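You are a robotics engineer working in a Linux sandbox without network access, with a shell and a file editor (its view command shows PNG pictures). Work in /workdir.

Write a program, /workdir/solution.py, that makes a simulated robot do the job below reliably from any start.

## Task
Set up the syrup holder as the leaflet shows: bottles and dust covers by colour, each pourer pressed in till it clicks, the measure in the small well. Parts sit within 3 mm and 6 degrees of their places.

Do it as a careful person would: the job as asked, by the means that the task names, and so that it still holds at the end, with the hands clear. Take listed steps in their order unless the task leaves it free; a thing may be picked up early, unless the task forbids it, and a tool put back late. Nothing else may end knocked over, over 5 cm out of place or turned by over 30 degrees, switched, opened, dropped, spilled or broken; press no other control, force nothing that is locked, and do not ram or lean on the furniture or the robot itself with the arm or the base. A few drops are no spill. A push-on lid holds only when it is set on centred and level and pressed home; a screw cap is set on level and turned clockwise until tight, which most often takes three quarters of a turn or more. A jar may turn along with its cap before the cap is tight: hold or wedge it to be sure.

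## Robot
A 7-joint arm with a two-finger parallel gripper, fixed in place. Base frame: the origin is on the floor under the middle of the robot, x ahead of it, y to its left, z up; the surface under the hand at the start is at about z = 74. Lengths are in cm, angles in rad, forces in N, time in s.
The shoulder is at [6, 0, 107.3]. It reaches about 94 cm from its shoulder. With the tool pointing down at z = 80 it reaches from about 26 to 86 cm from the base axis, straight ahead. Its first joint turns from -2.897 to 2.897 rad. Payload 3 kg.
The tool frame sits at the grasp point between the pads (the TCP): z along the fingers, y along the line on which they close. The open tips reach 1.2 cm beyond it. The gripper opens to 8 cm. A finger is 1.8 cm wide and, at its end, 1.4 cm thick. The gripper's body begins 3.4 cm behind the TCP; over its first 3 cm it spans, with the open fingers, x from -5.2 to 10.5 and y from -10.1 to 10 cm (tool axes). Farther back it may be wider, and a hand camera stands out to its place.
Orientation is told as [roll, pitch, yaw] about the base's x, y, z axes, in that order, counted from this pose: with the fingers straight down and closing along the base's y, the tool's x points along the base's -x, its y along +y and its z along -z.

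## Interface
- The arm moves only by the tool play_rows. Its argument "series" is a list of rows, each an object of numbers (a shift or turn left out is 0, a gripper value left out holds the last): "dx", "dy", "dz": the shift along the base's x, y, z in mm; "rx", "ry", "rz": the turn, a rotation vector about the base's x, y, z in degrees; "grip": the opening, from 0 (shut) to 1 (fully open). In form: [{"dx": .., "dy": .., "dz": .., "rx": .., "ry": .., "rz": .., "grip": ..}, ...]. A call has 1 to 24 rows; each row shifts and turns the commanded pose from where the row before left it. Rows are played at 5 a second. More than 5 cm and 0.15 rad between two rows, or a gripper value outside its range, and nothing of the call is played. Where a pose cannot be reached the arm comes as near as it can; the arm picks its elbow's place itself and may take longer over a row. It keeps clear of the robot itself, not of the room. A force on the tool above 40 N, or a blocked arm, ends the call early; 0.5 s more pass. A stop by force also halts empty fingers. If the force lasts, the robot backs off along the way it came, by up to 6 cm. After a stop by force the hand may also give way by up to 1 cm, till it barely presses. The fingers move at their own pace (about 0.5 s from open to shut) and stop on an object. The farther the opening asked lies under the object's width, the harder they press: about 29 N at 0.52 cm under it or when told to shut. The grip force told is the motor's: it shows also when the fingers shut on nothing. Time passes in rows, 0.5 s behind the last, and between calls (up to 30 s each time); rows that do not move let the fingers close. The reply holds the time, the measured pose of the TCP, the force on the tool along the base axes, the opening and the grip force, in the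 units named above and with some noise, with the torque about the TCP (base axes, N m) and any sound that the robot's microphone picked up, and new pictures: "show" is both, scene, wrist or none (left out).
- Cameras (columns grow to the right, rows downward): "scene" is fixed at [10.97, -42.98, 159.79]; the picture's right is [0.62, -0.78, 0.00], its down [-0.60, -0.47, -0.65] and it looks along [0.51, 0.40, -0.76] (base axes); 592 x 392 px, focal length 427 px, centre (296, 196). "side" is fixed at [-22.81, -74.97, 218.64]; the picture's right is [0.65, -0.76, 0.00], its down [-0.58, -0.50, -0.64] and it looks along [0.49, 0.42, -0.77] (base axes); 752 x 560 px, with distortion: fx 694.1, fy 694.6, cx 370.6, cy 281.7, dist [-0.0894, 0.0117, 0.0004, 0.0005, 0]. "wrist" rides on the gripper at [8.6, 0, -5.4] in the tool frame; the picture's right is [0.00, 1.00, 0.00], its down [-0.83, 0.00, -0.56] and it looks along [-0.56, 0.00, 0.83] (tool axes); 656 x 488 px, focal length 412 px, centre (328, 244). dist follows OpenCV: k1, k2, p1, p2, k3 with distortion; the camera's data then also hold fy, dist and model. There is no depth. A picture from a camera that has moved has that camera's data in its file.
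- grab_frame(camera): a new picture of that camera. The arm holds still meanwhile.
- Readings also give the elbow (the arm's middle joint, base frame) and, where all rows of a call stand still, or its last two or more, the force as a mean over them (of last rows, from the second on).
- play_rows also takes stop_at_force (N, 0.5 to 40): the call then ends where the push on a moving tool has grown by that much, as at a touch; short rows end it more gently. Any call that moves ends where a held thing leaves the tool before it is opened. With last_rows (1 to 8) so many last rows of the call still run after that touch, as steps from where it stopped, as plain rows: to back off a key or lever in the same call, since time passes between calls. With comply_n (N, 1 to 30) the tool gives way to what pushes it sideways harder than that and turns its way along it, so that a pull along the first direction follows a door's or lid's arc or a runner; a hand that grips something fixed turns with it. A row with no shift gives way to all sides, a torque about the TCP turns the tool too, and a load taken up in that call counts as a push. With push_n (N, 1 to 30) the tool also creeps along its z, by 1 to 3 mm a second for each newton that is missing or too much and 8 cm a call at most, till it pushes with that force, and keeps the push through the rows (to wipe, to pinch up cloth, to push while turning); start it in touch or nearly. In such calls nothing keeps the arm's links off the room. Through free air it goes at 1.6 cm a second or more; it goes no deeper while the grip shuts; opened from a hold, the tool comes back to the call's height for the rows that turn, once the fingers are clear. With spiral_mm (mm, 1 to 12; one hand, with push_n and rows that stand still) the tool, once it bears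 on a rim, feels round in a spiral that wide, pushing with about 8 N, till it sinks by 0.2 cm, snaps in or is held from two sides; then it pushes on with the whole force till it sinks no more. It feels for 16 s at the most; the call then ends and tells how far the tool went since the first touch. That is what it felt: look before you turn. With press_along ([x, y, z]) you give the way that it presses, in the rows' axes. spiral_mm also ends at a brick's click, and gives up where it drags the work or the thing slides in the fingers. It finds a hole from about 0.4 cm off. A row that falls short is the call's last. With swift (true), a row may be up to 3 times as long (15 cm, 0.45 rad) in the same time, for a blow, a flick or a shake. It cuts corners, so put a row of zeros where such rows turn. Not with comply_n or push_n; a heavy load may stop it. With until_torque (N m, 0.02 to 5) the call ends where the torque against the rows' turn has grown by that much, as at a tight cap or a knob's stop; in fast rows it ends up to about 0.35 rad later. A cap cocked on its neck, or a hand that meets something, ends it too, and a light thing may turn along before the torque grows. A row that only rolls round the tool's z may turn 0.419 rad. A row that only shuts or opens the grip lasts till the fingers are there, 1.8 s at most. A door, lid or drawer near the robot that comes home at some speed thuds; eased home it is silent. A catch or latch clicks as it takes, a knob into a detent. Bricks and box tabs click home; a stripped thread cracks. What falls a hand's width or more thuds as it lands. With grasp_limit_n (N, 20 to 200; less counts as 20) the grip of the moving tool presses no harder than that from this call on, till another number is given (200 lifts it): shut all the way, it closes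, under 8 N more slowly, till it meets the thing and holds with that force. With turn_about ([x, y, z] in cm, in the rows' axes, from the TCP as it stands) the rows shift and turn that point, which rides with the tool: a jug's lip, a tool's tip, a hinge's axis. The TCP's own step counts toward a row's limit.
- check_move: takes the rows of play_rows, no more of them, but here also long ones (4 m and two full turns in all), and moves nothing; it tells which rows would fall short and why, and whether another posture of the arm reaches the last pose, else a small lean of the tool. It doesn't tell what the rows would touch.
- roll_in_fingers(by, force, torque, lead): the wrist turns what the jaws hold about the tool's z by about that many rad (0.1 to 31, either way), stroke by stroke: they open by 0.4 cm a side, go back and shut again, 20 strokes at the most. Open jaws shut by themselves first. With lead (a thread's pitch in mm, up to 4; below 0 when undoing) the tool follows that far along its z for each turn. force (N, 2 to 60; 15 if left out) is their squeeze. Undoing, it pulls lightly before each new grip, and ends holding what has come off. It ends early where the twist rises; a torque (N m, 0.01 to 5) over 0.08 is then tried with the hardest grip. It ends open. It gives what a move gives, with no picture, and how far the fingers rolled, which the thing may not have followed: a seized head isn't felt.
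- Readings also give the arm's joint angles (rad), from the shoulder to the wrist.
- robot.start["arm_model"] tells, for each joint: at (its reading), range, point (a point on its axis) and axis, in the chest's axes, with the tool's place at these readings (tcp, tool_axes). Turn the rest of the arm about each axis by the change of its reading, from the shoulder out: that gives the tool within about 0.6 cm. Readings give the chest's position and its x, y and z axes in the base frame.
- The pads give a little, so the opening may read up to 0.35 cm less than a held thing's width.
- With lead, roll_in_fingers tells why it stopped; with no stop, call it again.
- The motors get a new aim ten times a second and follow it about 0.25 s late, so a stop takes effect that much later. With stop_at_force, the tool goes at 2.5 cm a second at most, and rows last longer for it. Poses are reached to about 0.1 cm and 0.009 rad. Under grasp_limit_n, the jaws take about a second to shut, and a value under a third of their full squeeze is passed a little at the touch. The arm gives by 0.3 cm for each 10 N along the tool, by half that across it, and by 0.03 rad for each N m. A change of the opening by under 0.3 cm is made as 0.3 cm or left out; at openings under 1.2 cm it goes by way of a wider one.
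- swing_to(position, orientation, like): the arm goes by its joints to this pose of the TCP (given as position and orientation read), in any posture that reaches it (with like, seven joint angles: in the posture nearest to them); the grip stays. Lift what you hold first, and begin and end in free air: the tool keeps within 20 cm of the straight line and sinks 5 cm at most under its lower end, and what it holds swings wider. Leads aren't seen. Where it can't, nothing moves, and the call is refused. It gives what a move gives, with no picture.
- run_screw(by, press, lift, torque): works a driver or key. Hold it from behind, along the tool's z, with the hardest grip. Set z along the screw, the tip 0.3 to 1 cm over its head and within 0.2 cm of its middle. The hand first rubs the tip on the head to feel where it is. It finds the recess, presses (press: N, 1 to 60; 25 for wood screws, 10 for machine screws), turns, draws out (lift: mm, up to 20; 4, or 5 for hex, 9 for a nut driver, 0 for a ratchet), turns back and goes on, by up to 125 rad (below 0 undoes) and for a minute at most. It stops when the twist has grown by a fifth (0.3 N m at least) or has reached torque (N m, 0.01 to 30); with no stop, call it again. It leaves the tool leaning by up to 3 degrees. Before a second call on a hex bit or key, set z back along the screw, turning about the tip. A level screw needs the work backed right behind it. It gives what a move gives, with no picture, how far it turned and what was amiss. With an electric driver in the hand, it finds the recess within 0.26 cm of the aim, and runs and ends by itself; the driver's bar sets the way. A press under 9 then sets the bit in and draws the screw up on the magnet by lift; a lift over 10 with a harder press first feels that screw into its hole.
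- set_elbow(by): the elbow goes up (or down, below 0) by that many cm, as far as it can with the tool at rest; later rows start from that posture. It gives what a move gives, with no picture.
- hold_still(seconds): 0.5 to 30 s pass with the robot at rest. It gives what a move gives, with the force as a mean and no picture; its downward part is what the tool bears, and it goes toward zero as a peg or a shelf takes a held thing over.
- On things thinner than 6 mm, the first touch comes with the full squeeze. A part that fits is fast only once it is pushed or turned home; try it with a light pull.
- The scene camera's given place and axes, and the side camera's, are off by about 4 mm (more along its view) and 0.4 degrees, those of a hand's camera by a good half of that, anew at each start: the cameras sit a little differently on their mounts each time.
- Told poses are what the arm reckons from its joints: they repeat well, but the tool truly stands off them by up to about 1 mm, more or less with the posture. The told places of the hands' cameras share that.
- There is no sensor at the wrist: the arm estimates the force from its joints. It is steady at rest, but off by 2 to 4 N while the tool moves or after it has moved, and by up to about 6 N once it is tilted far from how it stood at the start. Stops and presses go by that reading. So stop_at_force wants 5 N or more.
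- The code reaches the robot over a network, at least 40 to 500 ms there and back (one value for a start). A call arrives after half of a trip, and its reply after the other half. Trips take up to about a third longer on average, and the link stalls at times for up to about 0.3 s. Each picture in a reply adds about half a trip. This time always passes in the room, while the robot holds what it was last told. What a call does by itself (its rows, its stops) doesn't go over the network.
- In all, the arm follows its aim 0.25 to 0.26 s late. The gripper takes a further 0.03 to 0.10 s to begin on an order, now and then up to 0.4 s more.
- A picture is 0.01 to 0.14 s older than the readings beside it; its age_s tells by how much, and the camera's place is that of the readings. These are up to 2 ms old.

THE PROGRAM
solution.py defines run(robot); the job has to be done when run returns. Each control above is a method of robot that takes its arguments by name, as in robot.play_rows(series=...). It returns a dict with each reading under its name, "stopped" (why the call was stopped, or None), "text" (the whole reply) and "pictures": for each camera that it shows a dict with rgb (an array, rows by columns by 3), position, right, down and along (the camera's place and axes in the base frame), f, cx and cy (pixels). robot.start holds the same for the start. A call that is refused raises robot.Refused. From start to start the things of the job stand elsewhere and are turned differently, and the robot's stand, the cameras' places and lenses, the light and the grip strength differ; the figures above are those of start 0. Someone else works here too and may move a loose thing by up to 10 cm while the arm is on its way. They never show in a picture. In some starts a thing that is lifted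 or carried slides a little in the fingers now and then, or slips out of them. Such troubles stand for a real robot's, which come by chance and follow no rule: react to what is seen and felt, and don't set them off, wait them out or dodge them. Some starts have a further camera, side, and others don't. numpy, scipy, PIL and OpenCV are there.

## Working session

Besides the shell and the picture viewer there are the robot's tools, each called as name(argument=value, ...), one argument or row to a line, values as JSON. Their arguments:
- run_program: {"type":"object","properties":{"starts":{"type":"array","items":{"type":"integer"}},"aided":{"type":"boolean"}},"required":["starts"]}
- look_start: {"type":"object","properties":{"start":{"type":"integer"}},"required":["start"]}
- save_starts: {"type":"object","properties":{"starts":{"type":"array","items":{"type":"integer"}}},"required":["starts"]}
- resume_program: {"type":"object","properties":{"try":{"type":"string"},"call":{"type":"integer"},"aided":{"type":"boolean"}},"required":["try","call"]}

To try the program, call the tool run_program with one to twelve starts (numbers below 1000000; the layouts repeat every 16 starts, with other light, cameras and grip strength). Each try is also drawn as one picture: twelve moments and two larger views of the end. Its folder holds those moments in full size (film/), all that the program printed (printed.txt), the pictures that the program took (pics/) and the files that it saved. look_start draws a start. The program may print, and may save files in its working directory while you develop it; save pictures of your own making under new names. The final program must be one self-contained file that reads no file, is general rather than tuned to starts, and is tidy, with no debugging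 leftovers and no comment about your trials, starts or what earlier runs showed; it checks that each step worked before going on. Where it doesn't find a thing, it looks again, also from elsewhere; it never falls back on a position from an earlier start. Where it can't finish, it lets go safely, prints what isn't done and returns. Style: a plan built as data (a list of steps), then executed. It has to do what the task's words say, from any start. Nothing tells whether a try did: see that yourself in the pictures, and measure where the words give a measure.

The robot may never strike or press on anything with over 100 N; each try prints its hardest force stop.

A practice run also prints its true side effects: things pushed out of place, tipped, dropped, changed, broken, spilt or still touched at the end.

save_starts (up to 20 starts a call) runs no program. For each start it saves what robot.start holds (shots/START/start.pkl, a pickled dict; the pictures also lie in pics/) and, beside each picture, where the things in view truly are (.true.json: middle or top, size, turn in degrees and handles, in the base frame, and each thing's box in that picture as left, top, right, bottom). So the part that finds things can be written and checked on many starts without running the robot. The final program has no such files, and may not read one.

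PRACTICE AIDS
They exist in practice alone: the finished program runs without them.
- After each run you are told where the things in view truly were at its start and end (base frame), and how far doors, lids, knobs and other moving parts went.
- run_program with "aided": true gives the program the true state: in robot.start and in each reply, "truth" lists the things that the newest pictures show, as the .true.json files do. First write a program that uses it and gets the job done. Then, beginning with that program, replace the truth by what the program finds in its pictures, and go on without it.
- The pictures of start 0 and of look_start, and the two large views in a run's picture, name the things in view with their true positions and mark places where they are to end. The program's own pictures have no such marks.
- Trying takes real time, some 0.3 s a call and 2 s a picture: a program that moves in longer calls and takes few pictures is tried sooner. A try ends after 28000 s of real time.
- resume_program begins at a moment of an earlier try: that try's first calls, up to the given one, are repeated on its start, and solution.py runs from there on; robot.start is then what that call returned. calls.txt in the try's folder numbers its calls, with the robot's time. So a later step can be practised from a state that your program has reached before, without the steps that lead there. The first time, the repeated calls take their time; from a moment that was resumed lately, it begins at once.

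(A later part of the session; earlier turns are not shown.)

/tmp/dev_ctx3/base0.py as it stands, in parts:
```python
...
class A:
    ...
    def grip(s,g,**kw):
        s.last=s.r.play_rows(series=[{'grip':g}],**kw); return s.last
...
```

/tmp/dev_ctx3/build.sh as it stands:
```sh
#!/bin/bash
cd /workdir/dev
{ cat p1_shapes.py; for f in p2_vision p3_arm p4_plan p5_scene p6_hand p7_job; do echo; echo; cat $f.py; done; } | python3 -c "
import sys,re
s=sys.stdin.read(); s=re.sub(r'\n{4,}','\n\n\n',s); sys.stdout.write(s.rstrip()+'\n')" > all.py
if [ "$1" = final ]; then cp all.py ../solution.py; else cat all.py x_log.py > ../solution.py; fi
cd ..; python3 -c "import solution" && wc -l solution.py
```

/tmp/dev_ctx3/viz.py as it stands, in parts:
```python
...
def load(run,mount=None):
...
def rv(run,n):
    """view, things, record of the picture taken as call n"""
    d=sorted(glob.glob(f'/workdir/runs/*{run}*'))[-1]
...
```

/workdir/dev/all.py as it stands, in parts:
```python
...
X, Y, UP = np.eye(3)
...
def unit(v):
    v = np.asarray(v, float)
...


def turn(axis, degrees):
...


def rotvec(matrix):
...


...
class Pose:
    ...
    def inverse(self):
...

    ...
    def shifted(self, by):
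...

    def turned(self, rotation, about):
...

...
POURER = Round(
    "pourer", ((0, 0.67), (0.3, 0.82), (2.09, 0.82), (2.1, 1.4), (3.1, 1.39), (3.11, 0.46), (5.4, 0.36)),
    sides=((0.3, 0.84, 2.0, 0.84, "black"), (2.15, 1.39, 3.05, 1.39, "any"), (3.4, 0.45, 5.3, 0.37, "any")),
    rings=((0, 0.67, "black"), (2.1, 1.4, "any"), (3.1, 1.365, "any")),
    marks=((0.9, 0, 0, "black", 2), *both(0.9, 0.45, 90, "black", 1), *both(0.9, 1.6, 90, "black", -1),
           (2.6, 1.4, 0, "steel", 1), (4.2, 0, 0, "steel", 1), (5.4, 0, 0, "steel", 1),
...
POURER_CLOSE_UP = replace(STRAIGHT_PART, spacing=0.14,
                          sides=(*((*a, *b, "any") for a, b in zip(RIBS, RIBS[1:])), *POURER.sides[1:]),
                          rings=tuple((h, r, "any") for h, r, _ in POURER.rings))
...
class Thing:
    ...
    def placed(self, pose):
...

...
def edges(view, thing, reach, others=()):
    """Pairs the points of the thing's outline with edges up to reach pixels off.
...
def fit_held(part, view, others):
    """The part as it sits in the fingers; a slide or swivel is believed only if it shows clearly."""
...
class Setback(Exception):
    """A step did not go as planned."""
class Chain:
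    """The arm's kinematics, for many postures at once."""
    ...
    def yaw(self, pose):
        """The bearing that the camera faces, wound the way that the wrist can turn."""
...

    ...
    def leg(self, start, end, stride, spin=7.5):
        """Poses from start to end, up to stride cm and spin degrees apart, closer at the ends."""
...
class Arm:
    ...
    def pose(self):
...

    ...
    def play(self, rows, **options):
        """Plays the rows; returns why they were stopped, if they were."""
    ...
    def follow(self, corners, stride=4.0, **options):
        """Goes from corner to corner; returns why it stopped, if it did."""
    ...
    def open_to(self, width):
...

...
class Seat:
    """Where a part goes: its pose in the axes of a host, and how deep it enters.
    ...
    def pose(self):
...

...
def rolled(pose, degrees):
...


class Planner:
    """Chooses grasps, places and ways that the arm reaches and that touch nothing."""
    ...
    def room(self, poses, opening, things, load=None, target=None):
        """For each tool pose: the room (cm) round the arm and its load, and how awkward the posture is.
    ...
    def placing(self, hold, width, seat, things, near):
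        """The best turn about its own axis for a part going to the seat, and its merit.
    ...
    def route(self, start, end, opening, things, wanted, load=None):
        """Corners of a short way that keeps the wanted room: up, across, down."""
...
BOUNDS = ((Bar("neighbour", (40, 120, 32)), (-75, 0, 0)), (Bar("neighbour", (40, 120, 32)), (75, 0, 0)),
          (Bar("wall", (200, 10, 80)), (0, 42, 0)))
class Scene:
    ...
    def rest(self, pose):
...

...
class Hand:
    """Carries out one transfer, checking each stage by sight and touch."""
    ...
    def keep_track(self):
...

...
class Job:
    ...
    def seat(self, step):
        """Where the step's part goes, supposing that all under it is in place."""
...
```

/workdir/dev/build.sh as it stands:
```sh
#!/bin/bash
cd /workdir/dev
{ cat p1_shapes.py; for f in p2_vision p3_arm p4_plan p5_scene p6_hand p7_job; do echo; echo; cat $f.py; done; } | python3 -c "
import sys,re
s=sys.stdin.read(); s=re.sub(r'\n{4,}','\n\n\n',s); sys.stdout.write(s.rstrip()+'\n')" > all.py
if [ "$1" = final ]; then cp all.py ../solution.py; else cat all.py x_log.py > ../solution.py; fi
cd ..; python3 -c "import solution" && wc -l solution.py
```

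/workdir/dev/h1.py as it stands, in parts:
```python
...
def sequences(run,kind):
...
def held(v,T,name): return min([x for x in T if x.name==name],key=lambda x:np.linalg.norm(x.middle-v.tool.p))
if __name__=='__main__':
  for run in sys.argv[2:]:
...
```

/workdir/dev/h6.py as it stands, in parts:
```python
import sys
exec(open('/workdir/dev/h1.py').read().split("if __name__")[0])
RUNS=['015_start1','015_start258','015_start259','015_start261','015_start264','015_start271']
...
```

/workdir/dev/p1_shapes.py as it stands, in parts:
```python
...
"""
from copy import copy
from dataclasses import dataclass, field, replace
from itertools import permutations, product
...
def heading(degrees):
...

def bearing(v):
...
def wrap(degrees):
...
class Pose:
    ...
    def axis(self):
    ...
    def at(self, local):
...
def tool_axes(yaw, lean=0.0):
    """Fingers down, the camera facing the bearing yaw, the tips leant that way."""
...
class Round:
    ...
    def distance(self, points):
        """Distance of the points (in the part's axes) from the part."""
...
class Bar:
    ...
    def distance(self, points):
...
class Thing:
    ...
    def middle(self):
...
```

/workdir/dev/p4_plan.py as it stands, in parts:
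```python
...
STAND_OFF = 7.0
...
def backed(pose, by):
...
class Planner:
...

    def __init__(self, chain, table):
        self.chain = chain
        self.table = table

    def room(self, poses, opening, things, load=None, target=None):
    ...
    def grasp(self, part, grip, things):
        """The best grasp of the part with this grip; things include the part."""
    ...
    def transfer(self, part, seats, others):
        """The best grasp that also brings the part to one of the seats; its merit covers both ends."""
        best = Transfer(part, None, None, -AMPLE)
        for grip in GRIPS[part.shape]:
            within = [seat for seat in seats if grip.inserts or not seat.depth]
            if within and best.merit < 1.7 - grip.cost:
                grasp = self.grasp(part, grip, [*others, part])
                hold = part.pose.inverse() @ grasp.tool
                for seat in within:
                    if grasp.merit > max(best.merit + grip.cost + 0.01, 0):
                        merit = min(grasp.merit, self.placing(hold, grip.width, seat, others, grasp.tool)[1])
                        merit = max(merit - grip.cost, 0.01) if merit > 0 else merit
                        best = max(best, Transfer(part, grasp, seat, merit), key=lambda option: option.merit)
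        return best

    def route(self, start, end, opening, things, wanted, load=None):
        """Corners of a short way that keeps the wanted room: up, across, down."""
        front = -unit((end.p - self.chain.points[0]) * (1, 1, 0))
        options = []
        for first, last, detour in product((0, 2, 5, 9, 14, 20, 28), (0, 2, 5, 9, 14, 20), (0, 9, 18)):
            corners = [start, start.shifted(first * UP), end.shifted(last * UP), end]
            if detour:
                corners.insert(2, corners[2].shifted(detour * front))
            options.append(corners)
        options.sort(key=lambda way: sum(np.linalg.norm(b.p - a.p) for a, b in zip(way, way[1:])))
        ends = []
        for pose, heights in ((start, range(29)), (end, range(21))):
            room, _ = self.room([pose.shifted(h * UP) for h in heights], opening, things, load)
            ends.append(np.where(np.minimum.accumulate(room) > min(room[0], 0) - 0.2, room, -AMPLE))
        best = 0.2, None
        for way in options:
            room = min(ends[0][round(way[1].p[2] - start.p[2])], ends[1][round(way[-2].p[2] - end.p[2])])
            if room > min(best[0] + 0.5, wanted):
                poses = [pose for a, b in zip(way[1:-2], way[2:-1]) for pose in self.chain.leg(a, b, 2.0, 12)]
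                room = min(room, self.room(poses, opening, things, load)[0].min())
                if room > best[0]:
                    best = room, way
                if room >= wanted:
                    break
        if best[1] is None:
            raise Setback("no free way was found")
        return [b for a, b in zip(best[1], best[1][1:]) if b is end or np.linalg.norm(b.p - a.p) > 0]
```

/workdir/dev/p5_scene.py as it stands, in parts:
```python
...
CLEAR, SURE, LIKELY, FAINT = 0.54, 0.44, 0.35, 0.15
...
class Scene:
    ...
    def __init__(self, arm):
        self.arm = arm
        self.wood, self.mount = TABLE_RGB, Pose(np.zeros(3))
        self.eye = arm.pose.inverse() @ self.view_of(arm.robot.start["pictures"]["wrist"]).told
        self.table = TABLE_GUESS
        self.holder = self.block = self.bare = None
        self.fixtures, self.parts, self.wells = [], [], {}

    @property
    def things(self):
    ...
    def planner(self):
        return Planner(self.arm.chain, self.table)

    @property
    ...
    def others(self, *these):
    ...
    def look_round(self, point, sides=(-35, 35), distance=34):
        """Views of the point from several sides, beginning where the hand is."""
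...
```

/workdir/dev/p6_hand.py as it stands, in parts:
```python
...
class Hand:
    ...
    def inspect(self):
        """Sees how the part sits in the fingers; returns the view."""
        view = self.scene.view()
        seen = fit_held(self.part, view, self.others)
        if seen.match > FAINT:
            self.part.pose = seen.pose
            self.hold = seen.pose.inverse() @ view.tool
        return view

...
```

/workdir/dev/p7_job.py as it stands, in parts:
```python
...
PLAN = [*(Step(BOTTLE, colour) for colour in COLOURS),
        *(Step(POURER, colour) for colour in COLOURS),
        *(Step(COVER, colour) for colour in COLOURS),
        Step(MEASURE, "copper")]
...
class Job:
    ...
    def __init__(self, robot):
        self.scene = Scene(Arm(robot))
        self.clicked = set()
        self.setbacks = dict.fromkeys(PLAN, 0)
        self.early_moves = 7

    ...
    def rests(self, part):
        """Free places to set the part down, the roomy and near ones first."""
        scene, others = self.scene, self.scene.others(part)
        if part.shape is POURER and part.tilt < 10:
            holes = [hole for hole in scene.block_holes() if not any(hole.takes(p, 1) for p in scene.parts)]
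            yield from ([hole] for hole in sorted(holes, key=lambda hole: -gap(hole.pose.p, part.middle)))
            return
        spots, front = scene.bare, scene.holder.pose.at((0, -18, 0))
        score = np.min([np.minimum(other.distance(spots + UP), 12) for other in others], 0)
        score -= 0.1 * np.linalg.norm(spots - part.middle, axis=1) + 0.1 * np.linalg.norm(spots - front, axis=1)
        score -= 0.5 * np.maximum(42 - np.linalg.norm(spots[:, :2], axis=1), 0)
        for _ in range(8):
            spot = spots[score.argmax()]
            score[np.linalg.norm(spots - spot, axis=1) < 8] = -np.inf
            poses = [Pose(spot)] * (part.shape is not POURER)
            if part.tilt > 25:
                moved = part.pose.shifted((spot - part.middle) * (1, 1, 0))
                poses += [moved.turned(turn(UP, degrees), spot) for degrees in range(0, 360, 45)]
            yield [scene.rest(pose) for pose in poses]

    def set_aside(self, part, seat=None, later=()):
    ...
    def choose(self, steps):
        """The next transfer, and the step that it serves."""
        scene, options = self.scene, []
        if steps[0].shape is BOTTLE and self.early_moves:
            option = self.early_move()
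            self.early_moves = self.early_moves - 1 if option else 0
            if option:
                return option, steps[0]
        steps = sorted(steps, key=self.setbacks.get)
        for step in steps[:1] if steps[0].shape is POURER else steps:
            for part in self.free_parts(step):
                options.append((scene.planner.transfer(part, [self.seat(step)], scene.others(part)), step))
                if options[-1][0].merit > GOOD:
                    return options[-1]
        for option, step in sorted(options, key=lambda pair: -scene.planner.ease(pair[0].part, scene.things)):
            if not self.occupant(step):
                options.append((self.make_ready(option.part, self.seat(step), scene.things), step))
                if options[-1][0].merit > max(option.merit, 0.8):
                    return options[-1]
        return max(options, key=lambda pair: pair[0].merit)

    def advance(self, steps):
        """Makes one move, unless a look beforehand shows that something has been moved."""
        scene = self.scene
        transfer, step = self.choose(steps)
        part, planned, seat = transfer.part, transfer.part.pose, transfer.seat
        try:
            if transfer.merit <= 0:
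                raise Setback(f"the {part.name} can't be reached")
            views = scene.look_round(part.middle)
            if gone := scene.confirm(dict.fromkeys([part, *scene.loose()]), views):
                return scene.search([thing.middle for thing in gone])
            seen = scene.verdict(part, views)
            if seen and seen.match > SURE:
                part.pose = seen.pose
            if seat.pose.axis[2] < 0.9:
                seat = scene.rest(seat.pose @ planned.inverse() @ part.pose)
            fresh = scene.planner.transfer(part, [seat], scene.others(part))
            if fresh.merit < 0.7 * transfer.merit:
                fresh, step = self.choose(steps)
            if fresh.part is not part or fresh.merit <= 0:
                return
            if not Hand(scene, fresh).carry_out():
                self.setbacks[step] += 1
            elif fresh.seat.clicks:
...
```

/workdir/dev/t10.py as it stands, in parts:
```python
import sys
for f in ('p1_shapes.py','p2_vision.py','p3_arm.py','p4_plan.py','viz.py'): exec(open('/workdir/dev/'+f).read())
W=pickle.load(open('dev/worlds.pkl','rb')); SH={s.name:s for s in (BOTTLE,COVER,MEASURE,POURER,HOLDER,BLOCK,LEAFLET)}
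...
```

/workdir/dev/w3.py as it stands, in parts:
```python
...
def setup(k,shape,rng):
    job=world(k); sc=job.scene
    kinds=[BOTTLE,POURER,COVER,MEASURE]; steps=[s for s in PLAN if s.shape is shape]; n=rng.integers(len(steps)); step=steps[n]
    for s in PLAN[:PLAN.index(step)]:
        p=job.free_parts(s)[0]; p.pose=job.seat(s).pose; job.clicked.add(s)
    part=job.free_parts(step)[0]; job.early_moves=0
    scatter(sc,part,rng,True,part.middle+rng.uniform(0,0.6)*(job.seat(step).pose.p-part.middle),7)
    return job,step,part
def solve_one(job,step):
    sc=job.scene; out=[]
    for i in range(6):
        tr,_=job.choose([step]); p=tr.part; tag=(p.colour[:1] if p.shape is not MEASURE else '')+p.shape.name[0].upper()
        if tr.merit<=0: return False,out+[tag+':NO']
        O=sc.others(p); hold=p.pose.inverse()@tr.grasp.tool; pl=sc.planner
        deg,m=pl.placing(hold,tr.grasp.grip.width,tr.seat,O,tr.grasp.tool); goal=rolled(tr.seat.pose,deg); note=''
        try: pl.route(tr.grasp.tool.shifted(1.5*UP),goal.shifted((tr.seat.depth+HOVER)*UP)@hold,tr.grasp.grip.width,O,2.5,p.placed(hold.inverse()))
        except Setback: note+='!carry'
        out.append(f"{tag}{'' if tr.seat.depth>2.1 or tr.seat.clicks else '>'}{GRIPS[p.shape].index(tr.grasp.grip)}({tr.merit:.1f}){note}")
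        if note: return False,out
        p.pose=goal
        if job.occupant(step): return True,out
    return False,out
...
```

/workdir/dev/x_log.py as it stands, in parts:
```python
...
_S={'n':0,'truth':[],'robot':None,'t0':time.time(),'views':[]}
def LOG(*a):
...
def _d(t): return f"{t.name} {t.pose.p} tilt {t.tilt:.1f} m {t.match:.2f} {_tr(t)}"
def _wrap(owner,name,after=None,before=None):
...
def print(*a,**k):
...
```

View /workdir/v/B.png

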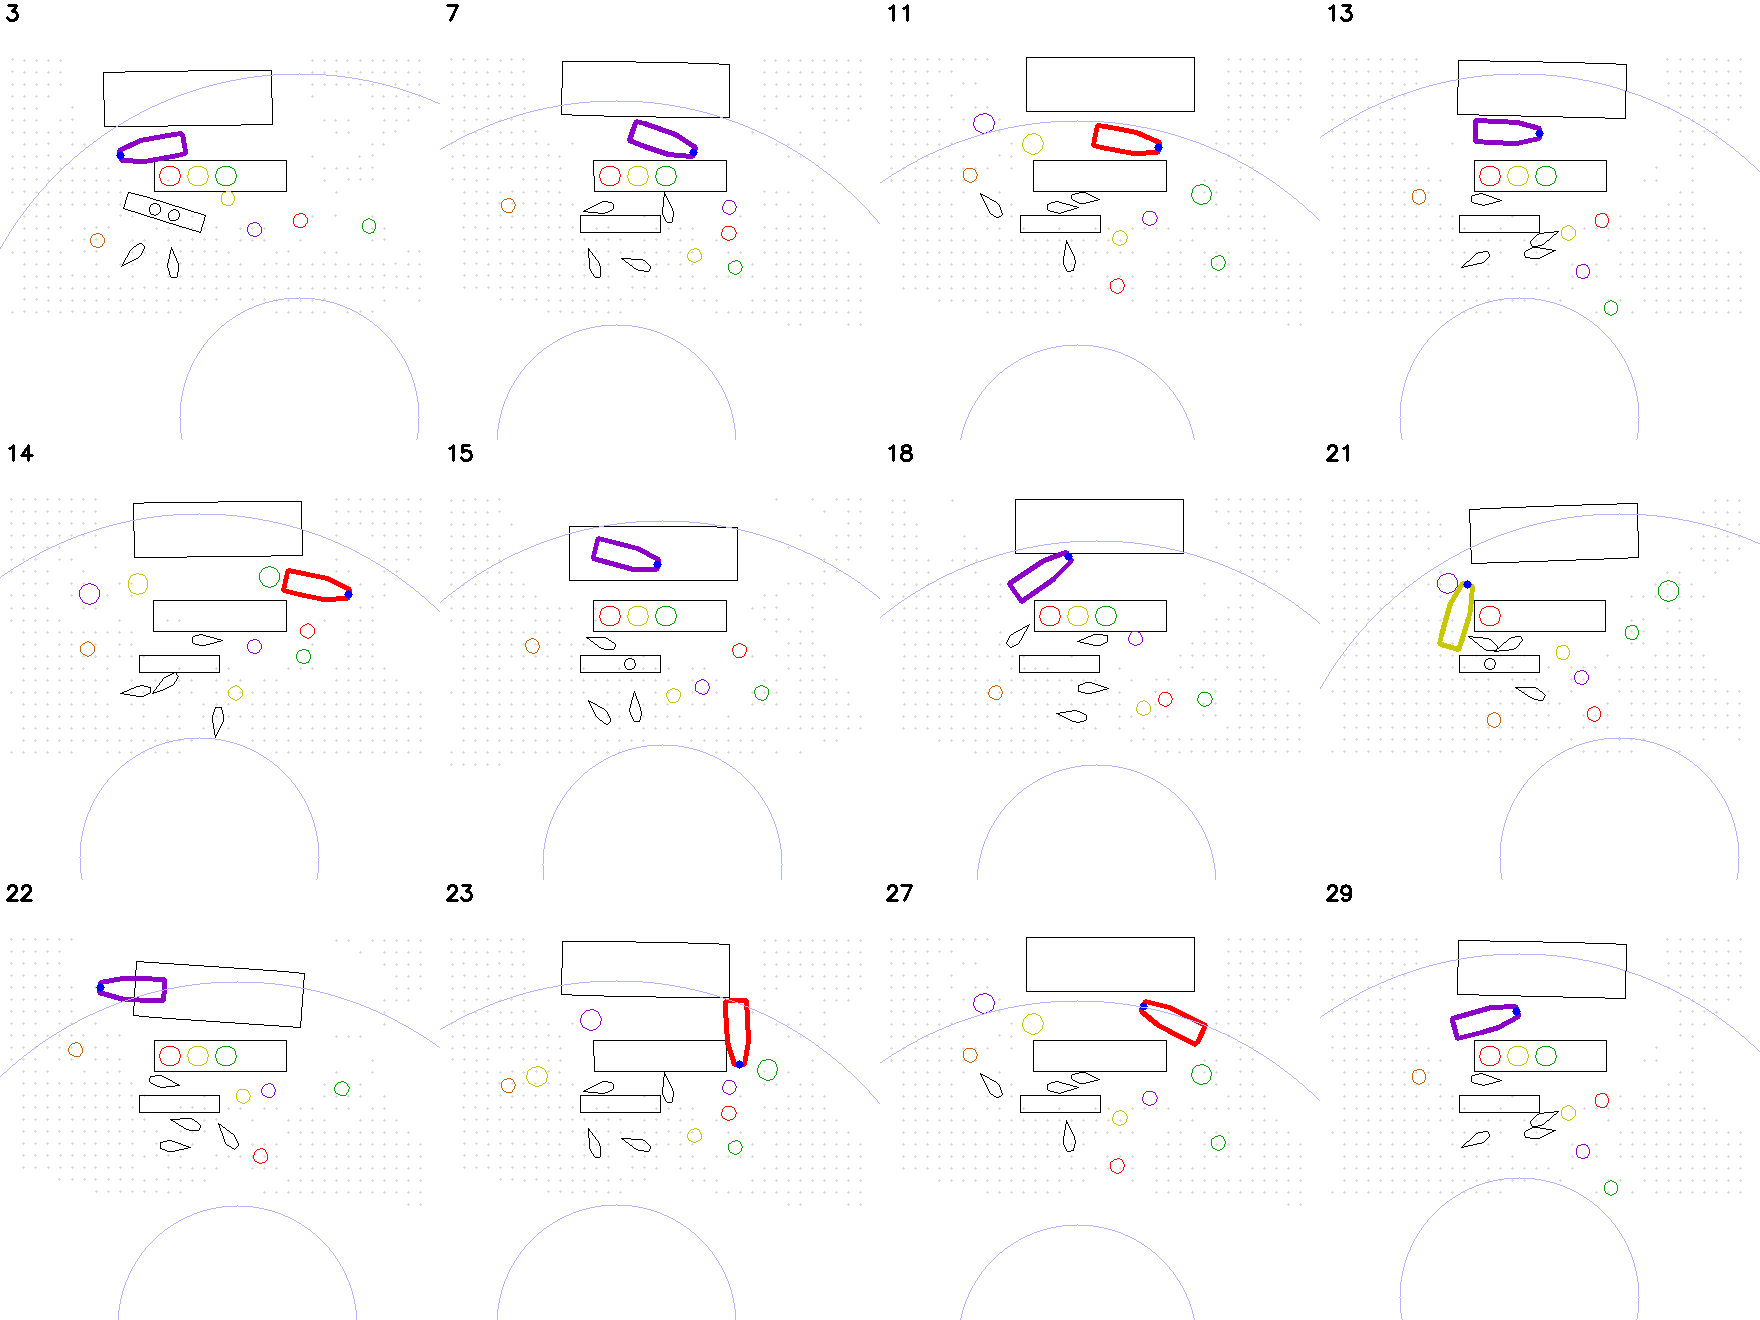

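View /workdir/v/D.png

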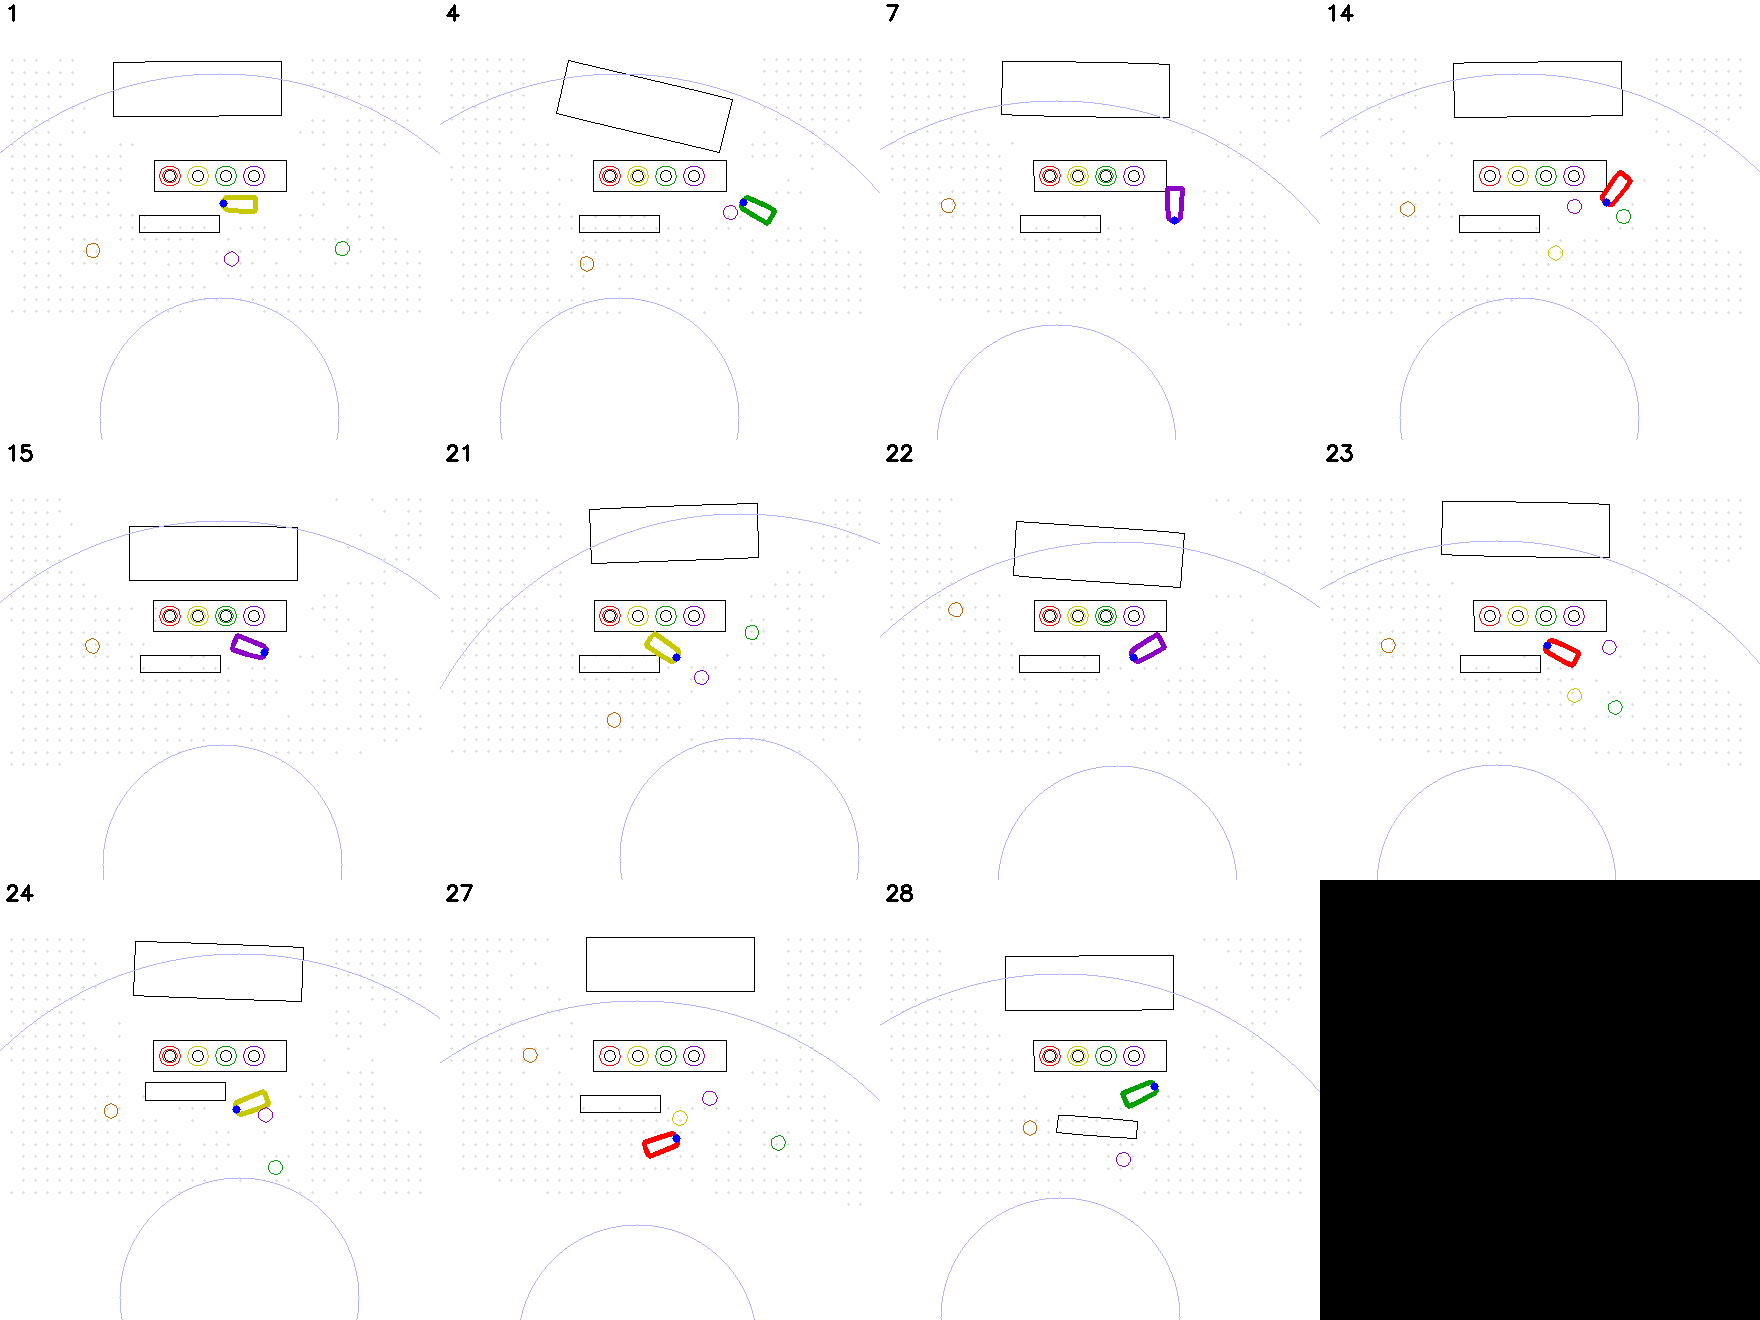

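```bash
cd /workdir/dev; cat > r1.py <<'E'
import sys
exec(open('/workdir/dev/all.py').read()); exec(open('/workdir/dev/viz.py').read())
chain=Chain(pickle.load(open('/workdir/shots/2/start.pkl','rb')))
v,T,r=rv('017_start284',262); H=T[0]; T+=[Thing(bar,H.pose@Pose(np.array(at,float))) for bar,at in BOUNDS]
part=[t for t in T if t.name=='purple bottle'][0]; O=[t for t in T if t is not part]
part.pose=Pose(np.array([91.28,19.3,74.29])); hold=part.pose.inverse()@v.tool
pl=Planner(chain,74.03); seat=Seat(H,Pose(np.array([8.5,0,0.8])),3.2)
deg,m=pl.placing(hold,2.5,seat,O,v.tool); print(deg,m)
end=rolled(seat.pose,deg).shifted(5.2*UP)@hold; load=part.placed(hold.inverse())
print(pl.room([v.tool.shifted(h*UP) for h in range(29)],2.5,O,load)[0]); print(pl.room([end.shifted(h*UP) for h in range(21)],2.5,O,load)[0])
print(chain.yaw(v.tool),chain.yaw(end),v.tool.p,end.p,v.tool.axis,end.axis)
t0=time.time()
try: print([c.p for c in pl.route(v.tool,end,2.5,O,2.5,load)])
except Setback as e: print(e)
print(time.time()-t0)
print([(t.name,t.pose.p) for t in T[:7]])
E
python3 r1.py
```

```text
80 1.964449229000865
[ 0.26  1.26  2.26  2.7   2.76  2.88  3.06  3.17  3.17  3.17  3.17  3.17  3.17  3.17  3.17  3.17  3.17  3.17  3.17  3.19 -5.   -5.   -5.   -5.   -5.   -5.   -5.   -5.   -5.  ]
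[1.91 1.91 1.91 1.91 1.91 1.91 2.06 2.49 2.92 3.24 3.24 3.24 3.45 3.91 4.54 5.   5.   5.   5.   5.   5.  ]
-9.654734789465877 -19.59051442631806 [91.33 19.22 90.25] [ 71.49 -18.53  95.99] [ 0.49 -0.08 -0.87] [ 0.47 -0.16 -0.87]
no free way was found
1.7158055305480957
[('holder', array([71.44, -9.94, 74.03])), ('leaflet', array([89.96, -7.36, 87.08])), ('pourer block', array([53.73, -9.3 , 74.03])), ('red bottle', array([ 84.18, -36.53,  74.03])), ('yellow bottle', array([71.4 , -4.42, 74.84])), ('green bottle', array([ 71.4 , -11.37,  74.85])), ('purple bottle', array([91.28, 19.3 , 74.29]))]
```

```bash
cd /workdir/dev; cp -r /workdir/dev /tmp/dev_ctx4 2>/dev/null; python3 - <<'E'
import re
def sub(f,a,b):
    s=open(f).read(); assert s.count(a)==1,(f,a,s.count(a)); open(f,'w').write(s.replace(a,b))
sub('p4_plan.py','''        """Corners of a short way that keeps the wanted room: up, across, down."""
        front = -unit((end.p - self.chain.points[0]) * (1, 1, 0))
        options = []
        for first, last, detour in product((0, 2, 5, 9, 14, 20, 28), (0, 2, 5, 9, 14, 20), (0, 9, 18)):
            corners = [start, start.shifted(first * UP), end.shifted(last * UP), end]
            if detour:
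                corners.insert(2, corners[2].shifted(detour * front))
            options.append(corners)
''','''        """Corners of a short way that keeps the wanted room: up, across (nearer the base if need be), down."""
        options = []
        for first, last, pulls in product((0, 2, 5, 9, 14, 20, 28), (0, 2, 5, 9, 14, 20),
                                          ((0, 0), (0, 9), (0, 18), (14, 0), (20, 14))):
            tops = start.shifted(first * UP), end.shifted(last * UP)
            detour = [top.shifted(pull * unit((self.chain.points[0] - top.p) * (1, 1, 0)))
                      for top, pull in zip(tops, pulls) if pull]
            options.append([start, tops[0], *detour, tops[1], end])
''')
sub('p7_job.py','''            poses = [Pose(spot)] * (part.shape is not POURER)
            if part.tilt > 25:
                moved = part.pose.shifted((spot - part.middle) * (1, 1, 0))
                poses += [moved.turned(turn(UP, degrees), spot) for degrees in range(0, 360, 45)]
            yield [scene.rest(pose) for pose in poses]
''','''            if part.shape is not POURER:
                yield [scene.rest(Pose(spot))]
            if part.tilt > 25:
                moved = part.pose.shifted((spot - part.middle) * (1, 1, 0))
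                yield [scene.rest(moved.turned(turn(UP, degrees), spot)) for degrees in range(0, 360, 45)]
''')
E
./build.sh; python3 r1.py | tail -3 | head -2; sed -i 's/    part=job.free_parts(step)\[0\]; job.early_moves=0/    part=job.free_parts(step)[0]; job.early_moves=0\n    if shape is POURER:\n        for q in job.free_parts(step)[1:]: q.pose=Pose(np.array([0,0,-50.]))/' w3.py
(OMP_NUM_THREADS=1 timeout 560 python3 w3.py P 0 32 > /tmp/P.txt &  (OMP_NUM_THREADS=1 timeout 200 python3 w3.py D 4,7,24,27 > /tmp/D.txt;  OMP_NUM_THREADS=1 timeout 350 python3 w3.py M 0 32 > /tmp/M.txt); wait); cat /tmp/D.txt; grep -v " ok " /tmp/P.txt /tmp/M.txt; wc -l /tmp/P.txt /tmp/M.txt
```

```text
1815 solution.py
[array([ 91.33,  19.22, 104.25]), array([ 77.67,  16.15, 104.25]), array([ 71.49, -18.53, 115.99]), array([ 71.49, -18.53,  95.99])]
2.206007719039917
4 ok  r 62 axis 93 ease 1.61 gD>8(1.6) gD5(1.6) 4s
7 ok  r 67 axis -153 ease 1.66 pD>8(1.6) pD5(1.5) 4s
24 ok  r 49 axis 114 ease 0.73 pD>0(1.7) yD>7(1.1) yD5(1.4) 24s
27 ok  r 50 axis -59 ease 1.66 rD>7(1.7) rD5(1.6) 3s
bad 0 of 4
/tmp/P.txt:7 BAD r 61 axis 46 ease -0.49 P:NO 11s
/tmp/P.txt:15 BAD r 55 axis -118 ease -0.49 P:NO 12s
/tmp/P.txt:19 BAD r 62 axis -155 ease -0.06 P:NO 23s
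/tmp/P.txt:26 BAD r 56 axis -117 ease -0.10 P:NO 12s
/tmp/P.txt:28 BAD r 58 axis 160 ease -0.07 P:NO 22s
/tmp/M.txt:0 BAD r 58 axis 6 ease -1.15 M:NO 2s
/tmp/M.txt:1 BAD r 56 axis -40 ease -0.27 M:NO 2s
/tmp/M.txt:4 BAD r 53 axis 75 ease -0.93 M:NO 2s
/tmp/M.txt:10 BAD r 56 axis 83 ease -2.36 M:NO 2s
/tmp/M.txt:13 BAD r 54 axis -100 ease -2.30 M:NO 2s
/tmp/M.txt:14 BAD r 53 axis -94 ease -2.24 M:NO 2s
/tmp/M.txt:15 BAD r 57 axis -103 ease -2.26 M:NO 2s
/tmp/M.txt:16 BAD r 61 axis -22 ease -1.86 M:NO 2s
/tmp/M.txt:17 BAD r 53 axis 80 ease -1.75 M:NO 2s
/tmp/M.txt:24 BAD r 61 axis -93 ease -0.66 M:NO 2s
/tmp/M.txt:27 BAD r 69 axis -145 ease -2.36 M:NO 2s
/tmp/M.txt:31 BAD r 56 axis -93 ease -1.99 M:NO 2s
/tmp/M.txt:bad 12 of 32
  29 /tmp/P.txt
  33 /tmp/M.txt
  62 total
```

```bash
cd /workdir; cat > dev/h7.py <<'E'
import sys,collections
exec(open('/workdir/dev/h1.py').read().split("if __name__")[0])
C=collections.defaultdict(list)
for run in sys.argv[1:]:
    for s in sequences(run,''):
        v,T,r=rv(run,s['ns'][0]); t=held(v,T,s['name']); p=replace(t,shape=POURER_CLOSE_UP) if t.shape is POURER else t
        C[t.shape.name,s['grip']].append(len(edges(v,p,2,[o for o in T if o is not t])[0]))
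for k in sorted(C): print(k,sorted(C[k])[::max(1,len(C[k])//6)])
E
python3 dev/h7.py 017_start272 017_start276 017_start278 017_start279 017_start282 017_start284 016_start258 016_start265 016_start267 015_start271 015_start261 015_start264 015_start259
```

```text
('bottle', 0) [117, 118, 118, 118, 118, 118, 118]
('bottle', 1) [118, 118, 118, 122, 122, 122, 122, 123, 123]
('bottle', 3) [109, 109, 109, 118, 119, 121, 125]
('dust cover', 0) [29, 30, 30, 30, 30, 30, 31]
('dust cover', 1) [32]
('dust cover', 3) [34]
('dust cover', 5) [35]
('measure', 0) [34, 38, 38, 39, 39, 40, 40, 40]
('pourer', 0) [73, 73, 73, 74, 75, 75, 76, 76, 77]
('pourer', 1) [127, 129, 131, 133, 138, 141]
('pourer', 2) [135, 136, 137, 140, 142, 144, 145]
('pourer', 3) [134, 136, 139, 141, 143, 144]
('pourer', 4) [133, 134]
('pourer', 7) [88, 89, 94, 101, 102, 103]
('pourer', 8) [56]
('pourer', 9) [121, 125]
('pourer', 13) [26, 44, 51, 78, 94, 94, 94, 95, 96, 96]
('pourer', 14) [93, 94, 94, 94, 96]
('pourer', 15) [45, 45, 46, 46, 46, 46, 48, 48]
('pourer', 18) [85]
('pourer', 19) [79]
```

```bash
cd /workdir/dev; cat > sub.py <<'E'
def sub(f,a,b):
    s=open(f).read(); assert s.count(a)==1,(f,a,s.count(a)); open(f,'w').write(s.replace(a,b))
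E
python3 - <<'E'
from sub import sub
sub('p1_shapes.py','from copy import copy\n','from collections import Counter\nfrom copy import copy\n')
sub('p4_plan.py','''    def __init__(self, chain, table):
        self.chain = chain
        self.table = table
''','''    def __init__(self, chain, table, failed=()):
        self.chain = chain
        self.table = table
        self.failed = Counter(failed)

    def cost(self, grip):
        """How little the grip is liked; it grows once the grip has failed twice."""
        return grip.cost + 0.35 * max(self.failed[grip] - 1, 0)
''')
sub('p4_plan.py','''            if within and best.merit < 1.7 - grip.cost:''','''            cost = self.cost(grip)
            if within and best.merit < 1.7 - cost:''')
sub('p4_plan.py','''max(best.merit + grip.cost + 0.01, 0)''','''max(best.merit + cost + 0.01, 0)''')
sub('p4_plan.py','''max(merit - grip.cost, 0.01)''','''max(merit - cost, 0.01)''')
sub('p4_plan.py','''    def route(self''','''    def lanes(self, part, others):
        """Level shifts that would take a lying part farther out into the open, the most useful first."""
        skin, lengths, options = part.pose.at(part.shape.skin()), np.arange(31.0), []
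        for degrees in range(0, 360, 15):
            lane = np.outer(lengths, heading(bearing(part.pose.axis) + degrees))
            low = np.min([other.distance(skin + lane[:, None]).min(1) for other in others], 0)
            high = np.min([other.distance(part.middle + lane + 9 * UP) for other in others], 0)
            openness = np.minimum(low, 3) + np.minimum(high, 11)
            gains = openness - openness[0] - (0.15 + 0.15 * abs(np.sin(np.radians(2 * degrees)))) * lengths
            gains[np.minimum.accumulate(low) < min(low[0], 0) - 0.3] = 0
            options.append((gains.max(), lane[min(gains.argmax(), 10)]))
        return [shift for gain, shift in sorted(options, key=lambda option: -option[0]) if gain > 0.3]

    def push(self, part, others):
        """The tool's poses at the start and end of a push that frees a lying part, or None."""
        for shift, share in product(self.lanes(part, others), (1, 0.4)):
            line = part.middle - np.outer(np.arange(0, 12, 0.2), unit(shift))
            spots = [line[np.argmax(part.distance(line) > away)] for away in (1.4, 2.0)]
            heights = self.table + np.arange(1.7, part.middle[2] - self.table + 1.5, 0.8)
            starts = [Pose(np.r_[spot[:2], height], tool_axes(yaw, lean)) for spot, height, yaw, lean
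                      in product(spots, heights, range(0, 360, 15), (0, -20, -35, 20))]
            merits = self.merits([[backed(start, by) for by in (0, 2, 4, STAND_OFF)] for start in starts],
                                 0, [*others, part], part)
            starts, merits = [start for start, merit in zip(starts, merits) if merit > 0], merits[merits > 0]
            if starts:
                travel = share * shift + 0.6 * unit(shift)
                ways = [[backed(start.shifted(k * travel), by) for k, by in ((0.35, 0), (0.7, 0), (1, 0), (1, STAND_OFF))]
                        for start in starts]
                merits = np.minimum(merits, self.merits(ways, 0, others))
                if merits.max() > 0:
                    return starts[merits.argmax()], ways[merits.argmax()][2]
        return None

    def route(self''')
sub('p5_scene.py','''        self.fixtures, self.parts, self.wells = [], [], {}
''','''        self.fixtures, self.parts, self.wells = [], [], {}
        self.failed_grips = []
''')
sub('p5_scene.py','''Planner(self.arm.chain, self.table)
''','''Planner(self.arm.chain, self.table, self.failed_grips)
''')
sub('p6_hand.py','''        except Setback:
            if self.hold and self.arm.opening > 0.3:''','''        except Setback:
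            scene.failed_grips.append(self.grasp.grip)
            if self.hold and self.arm.opening > 0.3:''')
sub('p6_hand.py','''        """Sees how the part sits in the fingers; returns the view."""
        view = self.scene.view()
        seen = fit_held(self.part, view, self.others)
        if seen.match > FAINT:
''','''        """Sees how the part sits in the fingers, which hide a pourer held crosswise; returns the view."""
        view = self.scene.view()
        seen = fit_held(self.part, view, self.others)
        if seen.match > FAINT and (self.grasp.grip.inserts or self.part.shape is not POURER):
''')
s=open('p6_hand.py').read()
s=s.rstrip()+'''


def push_free(scene, part):
    """Pushes a lying part that no grasp reaches out into the open, with the shut fingertips."""
    arm, planner = scene.arm, scene.planner
    push = planner.push(part, scene.others(part)) if part.tilt > 25 else None
    if not push:
        raise Setback(f"the {part.name} can't be reached")
    start, end = push
    arm.open_to(0)
    arm.travel(planner.route(arm.pose, backed(start, STAND_OFF), 0, scene.things, 4))
    if not arm.follow([start], 0.5, stop_at_force=8):
        arm.follow([end], 0.4, stop_at_force=9)
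    arm.follow([backed(arm.pose, STAND_OFF)], 1.0)
    raise Setback(f"the {part.name} had to be pushed free")
'''
open('p6_hand.py','w').write(s)
sub('p7_job.py','''            if transfer.merit <= 0:
                raise Setback(f"the {part.name} can't be reached")
            views = scene.look_round(part.middle)
''','''            views = scene.look_round(part.middle)
''')
sub('p7_job.py','''            if seat.pose.axis[2] < 0.9:
''','''            if transfer.merit <= 0:
                push_free(scene, part)
            if seat.pose.axis[2] < 0.9:
''')
sub('p7_job.py','''        self.setbacks = dict.fromkeys(PLAN, 0)''','''        self.setbacks = Counter()''')
sub('p7_job.py','''                return option, steps[0]
        steps = sorted(steps, key=self.setbacks.get)''','''                return option, "freeing a pourer"
        steps = sorted(steps, key=lambda step: self.setbacks[step])''')
sub('w3.py','''        if tr.merit<=0: return False,out+[tag+':NO']
''','''        if tr.merit<=0:
            t0=time.time(); pu=sc.planner.push(p,sc.others(p))
            if not pu: return False,out+[tag+':NO']
            d=pu[1].p-pu[0].p; p.pose=p.pose.shifted(d-0.6*unit(d)); out.append(f'push{np.linalg.norm(d):.0f}@{wrap(bearing(d)-bearing(p.pose.axis)):.0f}[{time.time()-t0:.0f}s]'); continue
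''')
sub('w3.py','range(6)','range(8)')
E
./build.sh; export OMP_NUM_THREADS=1; ( (timeout 280 python3 w3.py P 7,15,19,26,28 > /tmp/P.txt; timeout 280 python3 w3.py B 3,7,11,13,14,18,21,23,27,29 > /tmp/B.txt) &  (timeout 280 python3 w3.py D 1,14,15,21,22,23,28 > /tmp/D.txt;  timeout 280 python3 w3.py M 0,1,4,10,13,14,15,16,17,24,27,31 > /tmp/M.txt); wait); cat /tmp/[PBDM].txt
```

```text
1872 solution.py
3 BAD r 77 axis 74 ease -1.22 push3@-135[23s] pB:NO 37s
7 BAD r 77 axis -98 ease -1.43 push4@-180[3s] pB:NO 10s
11 ok  r 82 axis -90 ease -0.10 push2@75[7s] rB>9(1.1) rB0(2.0) 14s
13 BAD r 71 axis -95 ease -1.85 pB:NO 4s
14 ok  r 74 axis -80 ease 1.45 rB>9(1.3) rB0(2.0) 6s
18 BAD r 79 axis -62 ease -1.51 pB:NO 9s
21 BAD r 73 axis -48 ease -1.30 yB:NO 11s
23 ok  r 79 axis -153 ease 1.45 rB>9(1.4) rB0(2.0) 5s
27 BAD r 84 axis 82 ease -0.68 push5@-150[2s] rB:NO 8s
29 BAD r 70 axis -81 ease -2.21 push3@30[25s] pB:NO 35s
bad 7 of 10
1 BAD r 54 axis 93 ease -1.72 push5@0[13s] push5@-180[2s] push5@0[13s] push5@-180[2s] push5@0[13s] push5@-180[2s] push5@0[14s] push5@-180[2s] 80s
14 ok  r 62 axis 164 ease -0.86 push11@-180[1s] rD>7(1.6) rD5(1.6) 9s
15 ok  r 55 axis -107 ease -0.35 push11@15[13s] pD5(1.6) 15s
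21 ok  r 56 axis -142 ease -1.25 push5@15[2s] push11@15[3s] pD>0(1.7) yD>8(1.1) yD5(1.4) 32s
22 ok  r 60 axis 131 ease -1.00 push7@105[6s] pD5(1.5) 8s
23 ok  r 60 axis 82 ease -1.41 push5@-180[1s] yD>0(2.0) rD>7(0.9) rD5(1.6) 10s
28 ok  r 60 axis -48 ease -1.43 push9@-60[1s] gD>7(1.7) gD5(1.6) 6s
bad 1 of 7
0 ok  r 58 axis 6 ease -1.15 push9@45[8s] M>6(1.7) M3(1.6) 18s
1 ok  r 56 axis -40 ease -0.27 push5@120[4s] M>6(1.7) M1(1.6) 14s
4 ok  r 53 axis 75 ease -0.93 push11@180[1s] M>6(1.7) M1(1.6) 7s
10 ok  r 56 axis 83 ease -2.36 push11@-180[1s] push11@-180[9s] M>6(1.4) M1(1.6) 19s
13 ok  r 54 axis -100 ease -2.30 push11@-180[1s] push8@-180[1s] M>7(1.7) M1(1.6) 13s
14 ok  r 53 axis -94 ease -2.24 push11@-180[1s] push10@-180[1s] M>7(1.7) M3(1.6) 13s
15 ok  r 57 axis -103 ease -2.26 push11@-180[1s] M>7(1.5) M1(1.6) 8s
16 ok  r 61 axis -22 ease -1.86 push9@45[9s] M>8(1.1) M1(1.6) 19s
17 ok  r 53 axis 80 ease -1.75 push11@0[1s] M1(1.3) 6s
24 BAD r 61 axis -93 ease -0.66 push5@75[13s] push10@90[5s] M:NO 23s
27 ok  r 69 axis -145 ease -2.36 push5@-180[2s] push9@-180[1s] M>7(1.4) M1(1.6) 14s
31 ok  r 56 axis -93 ease -1.99 push11@-180[1s] push11@-180[1s] push7@-180[1s] M>7(1.7) M3(1.6) 16s
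bad 1 of 12
7 ok  r 61 axis 46 ease -0.49 push6@-135[8s] yD>0(2.0) P>9(1.7) P1(1.5) 31s
15 ok  r 55 axis -118 ease -0.49 push4@15[9s] push2@-135[16s] P>14(0.3) P1(1.6) 90s
19 BAD r 62 axis -155 ease -0.06 P:NO 29s
26 BAD r 56 axis -117 ease -0.10 P:NO 33s
28 ok  r 58 axis 160 ease -0.07 push3@90[9s] P>22(1.0) P1(1.5) 41s
bad 2 of 5
```

```bash
cd /workdir/dev; cat > x_stress.py <<'E'


# ======== development stress: lets go of parts in mid-carry
_dropped=[]
_move=Hand.move
def _stress_move(self,corners,stride,**options):
    if 'rng' not in _S: _S['rng']=np.random.default_rng(int(1e4*abs(self.scene.mount.p.sum())))
    rng=_S['rng']; key=self.part.name
    chance={'bottle':0.3,'pourer':0.3,'dust cover':0.45,'measure':0.7}[self.part.shape.name]
    if stride==2.5 and _dropped.count(key)<(2 if key=='pourer' else 1) and rng.random()<chance:
        arm=self.arm; poses=[arm.pose]
        for c in corners: poses+=arm.chain.leg(poses[-1],c,stride)
        steps=[np.r_[10*(b.p-a.p),np.degrees(rotvec(b.R@a.R.T))] for a,b in zip(poses,poses[1:])]
        rows=[dict(zip(("dx","dy","dz","rx","ry","rz"),s.tolist())) for s in steps]
        if len(rows)>12:
            _dropped.append(key); k=int(rng.integers(6,min(20,len(rows)-5))); rows=rows[:k+2]; rows[k]['grip']=min(1,(arm.opening+1.2)/8)
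            arm.play(rows); LOG('STRESS drop',key,'row',k,'of',len(steps),(arm.pose@self.hold.inverse()).p); arm.open_to(0); self.keep_track()
            LOG('STRESS still held'); raise Setback('stress')
    return _move(self,corners,stride,**options)
Hand.move=_stress_move
_wrap(Planner,'push',lambda r,s,p,o:LOG('PUSH',_d(p),r and (r[0].p,r[1].p,r[0].axis)))
E
sed -i 's|^if \[ "\$1" = final \].*|if [ "$1" = final ]; then cp all.py ../solution.py; elif [ "$1" = stress ]; then cat all.py x_log.py x_stress.py > ../solution.py; else cat all.py x_log.py > ../solution.py; fi|' build.sh; ./build.sh stress
```

```text
1893 solution.py
```

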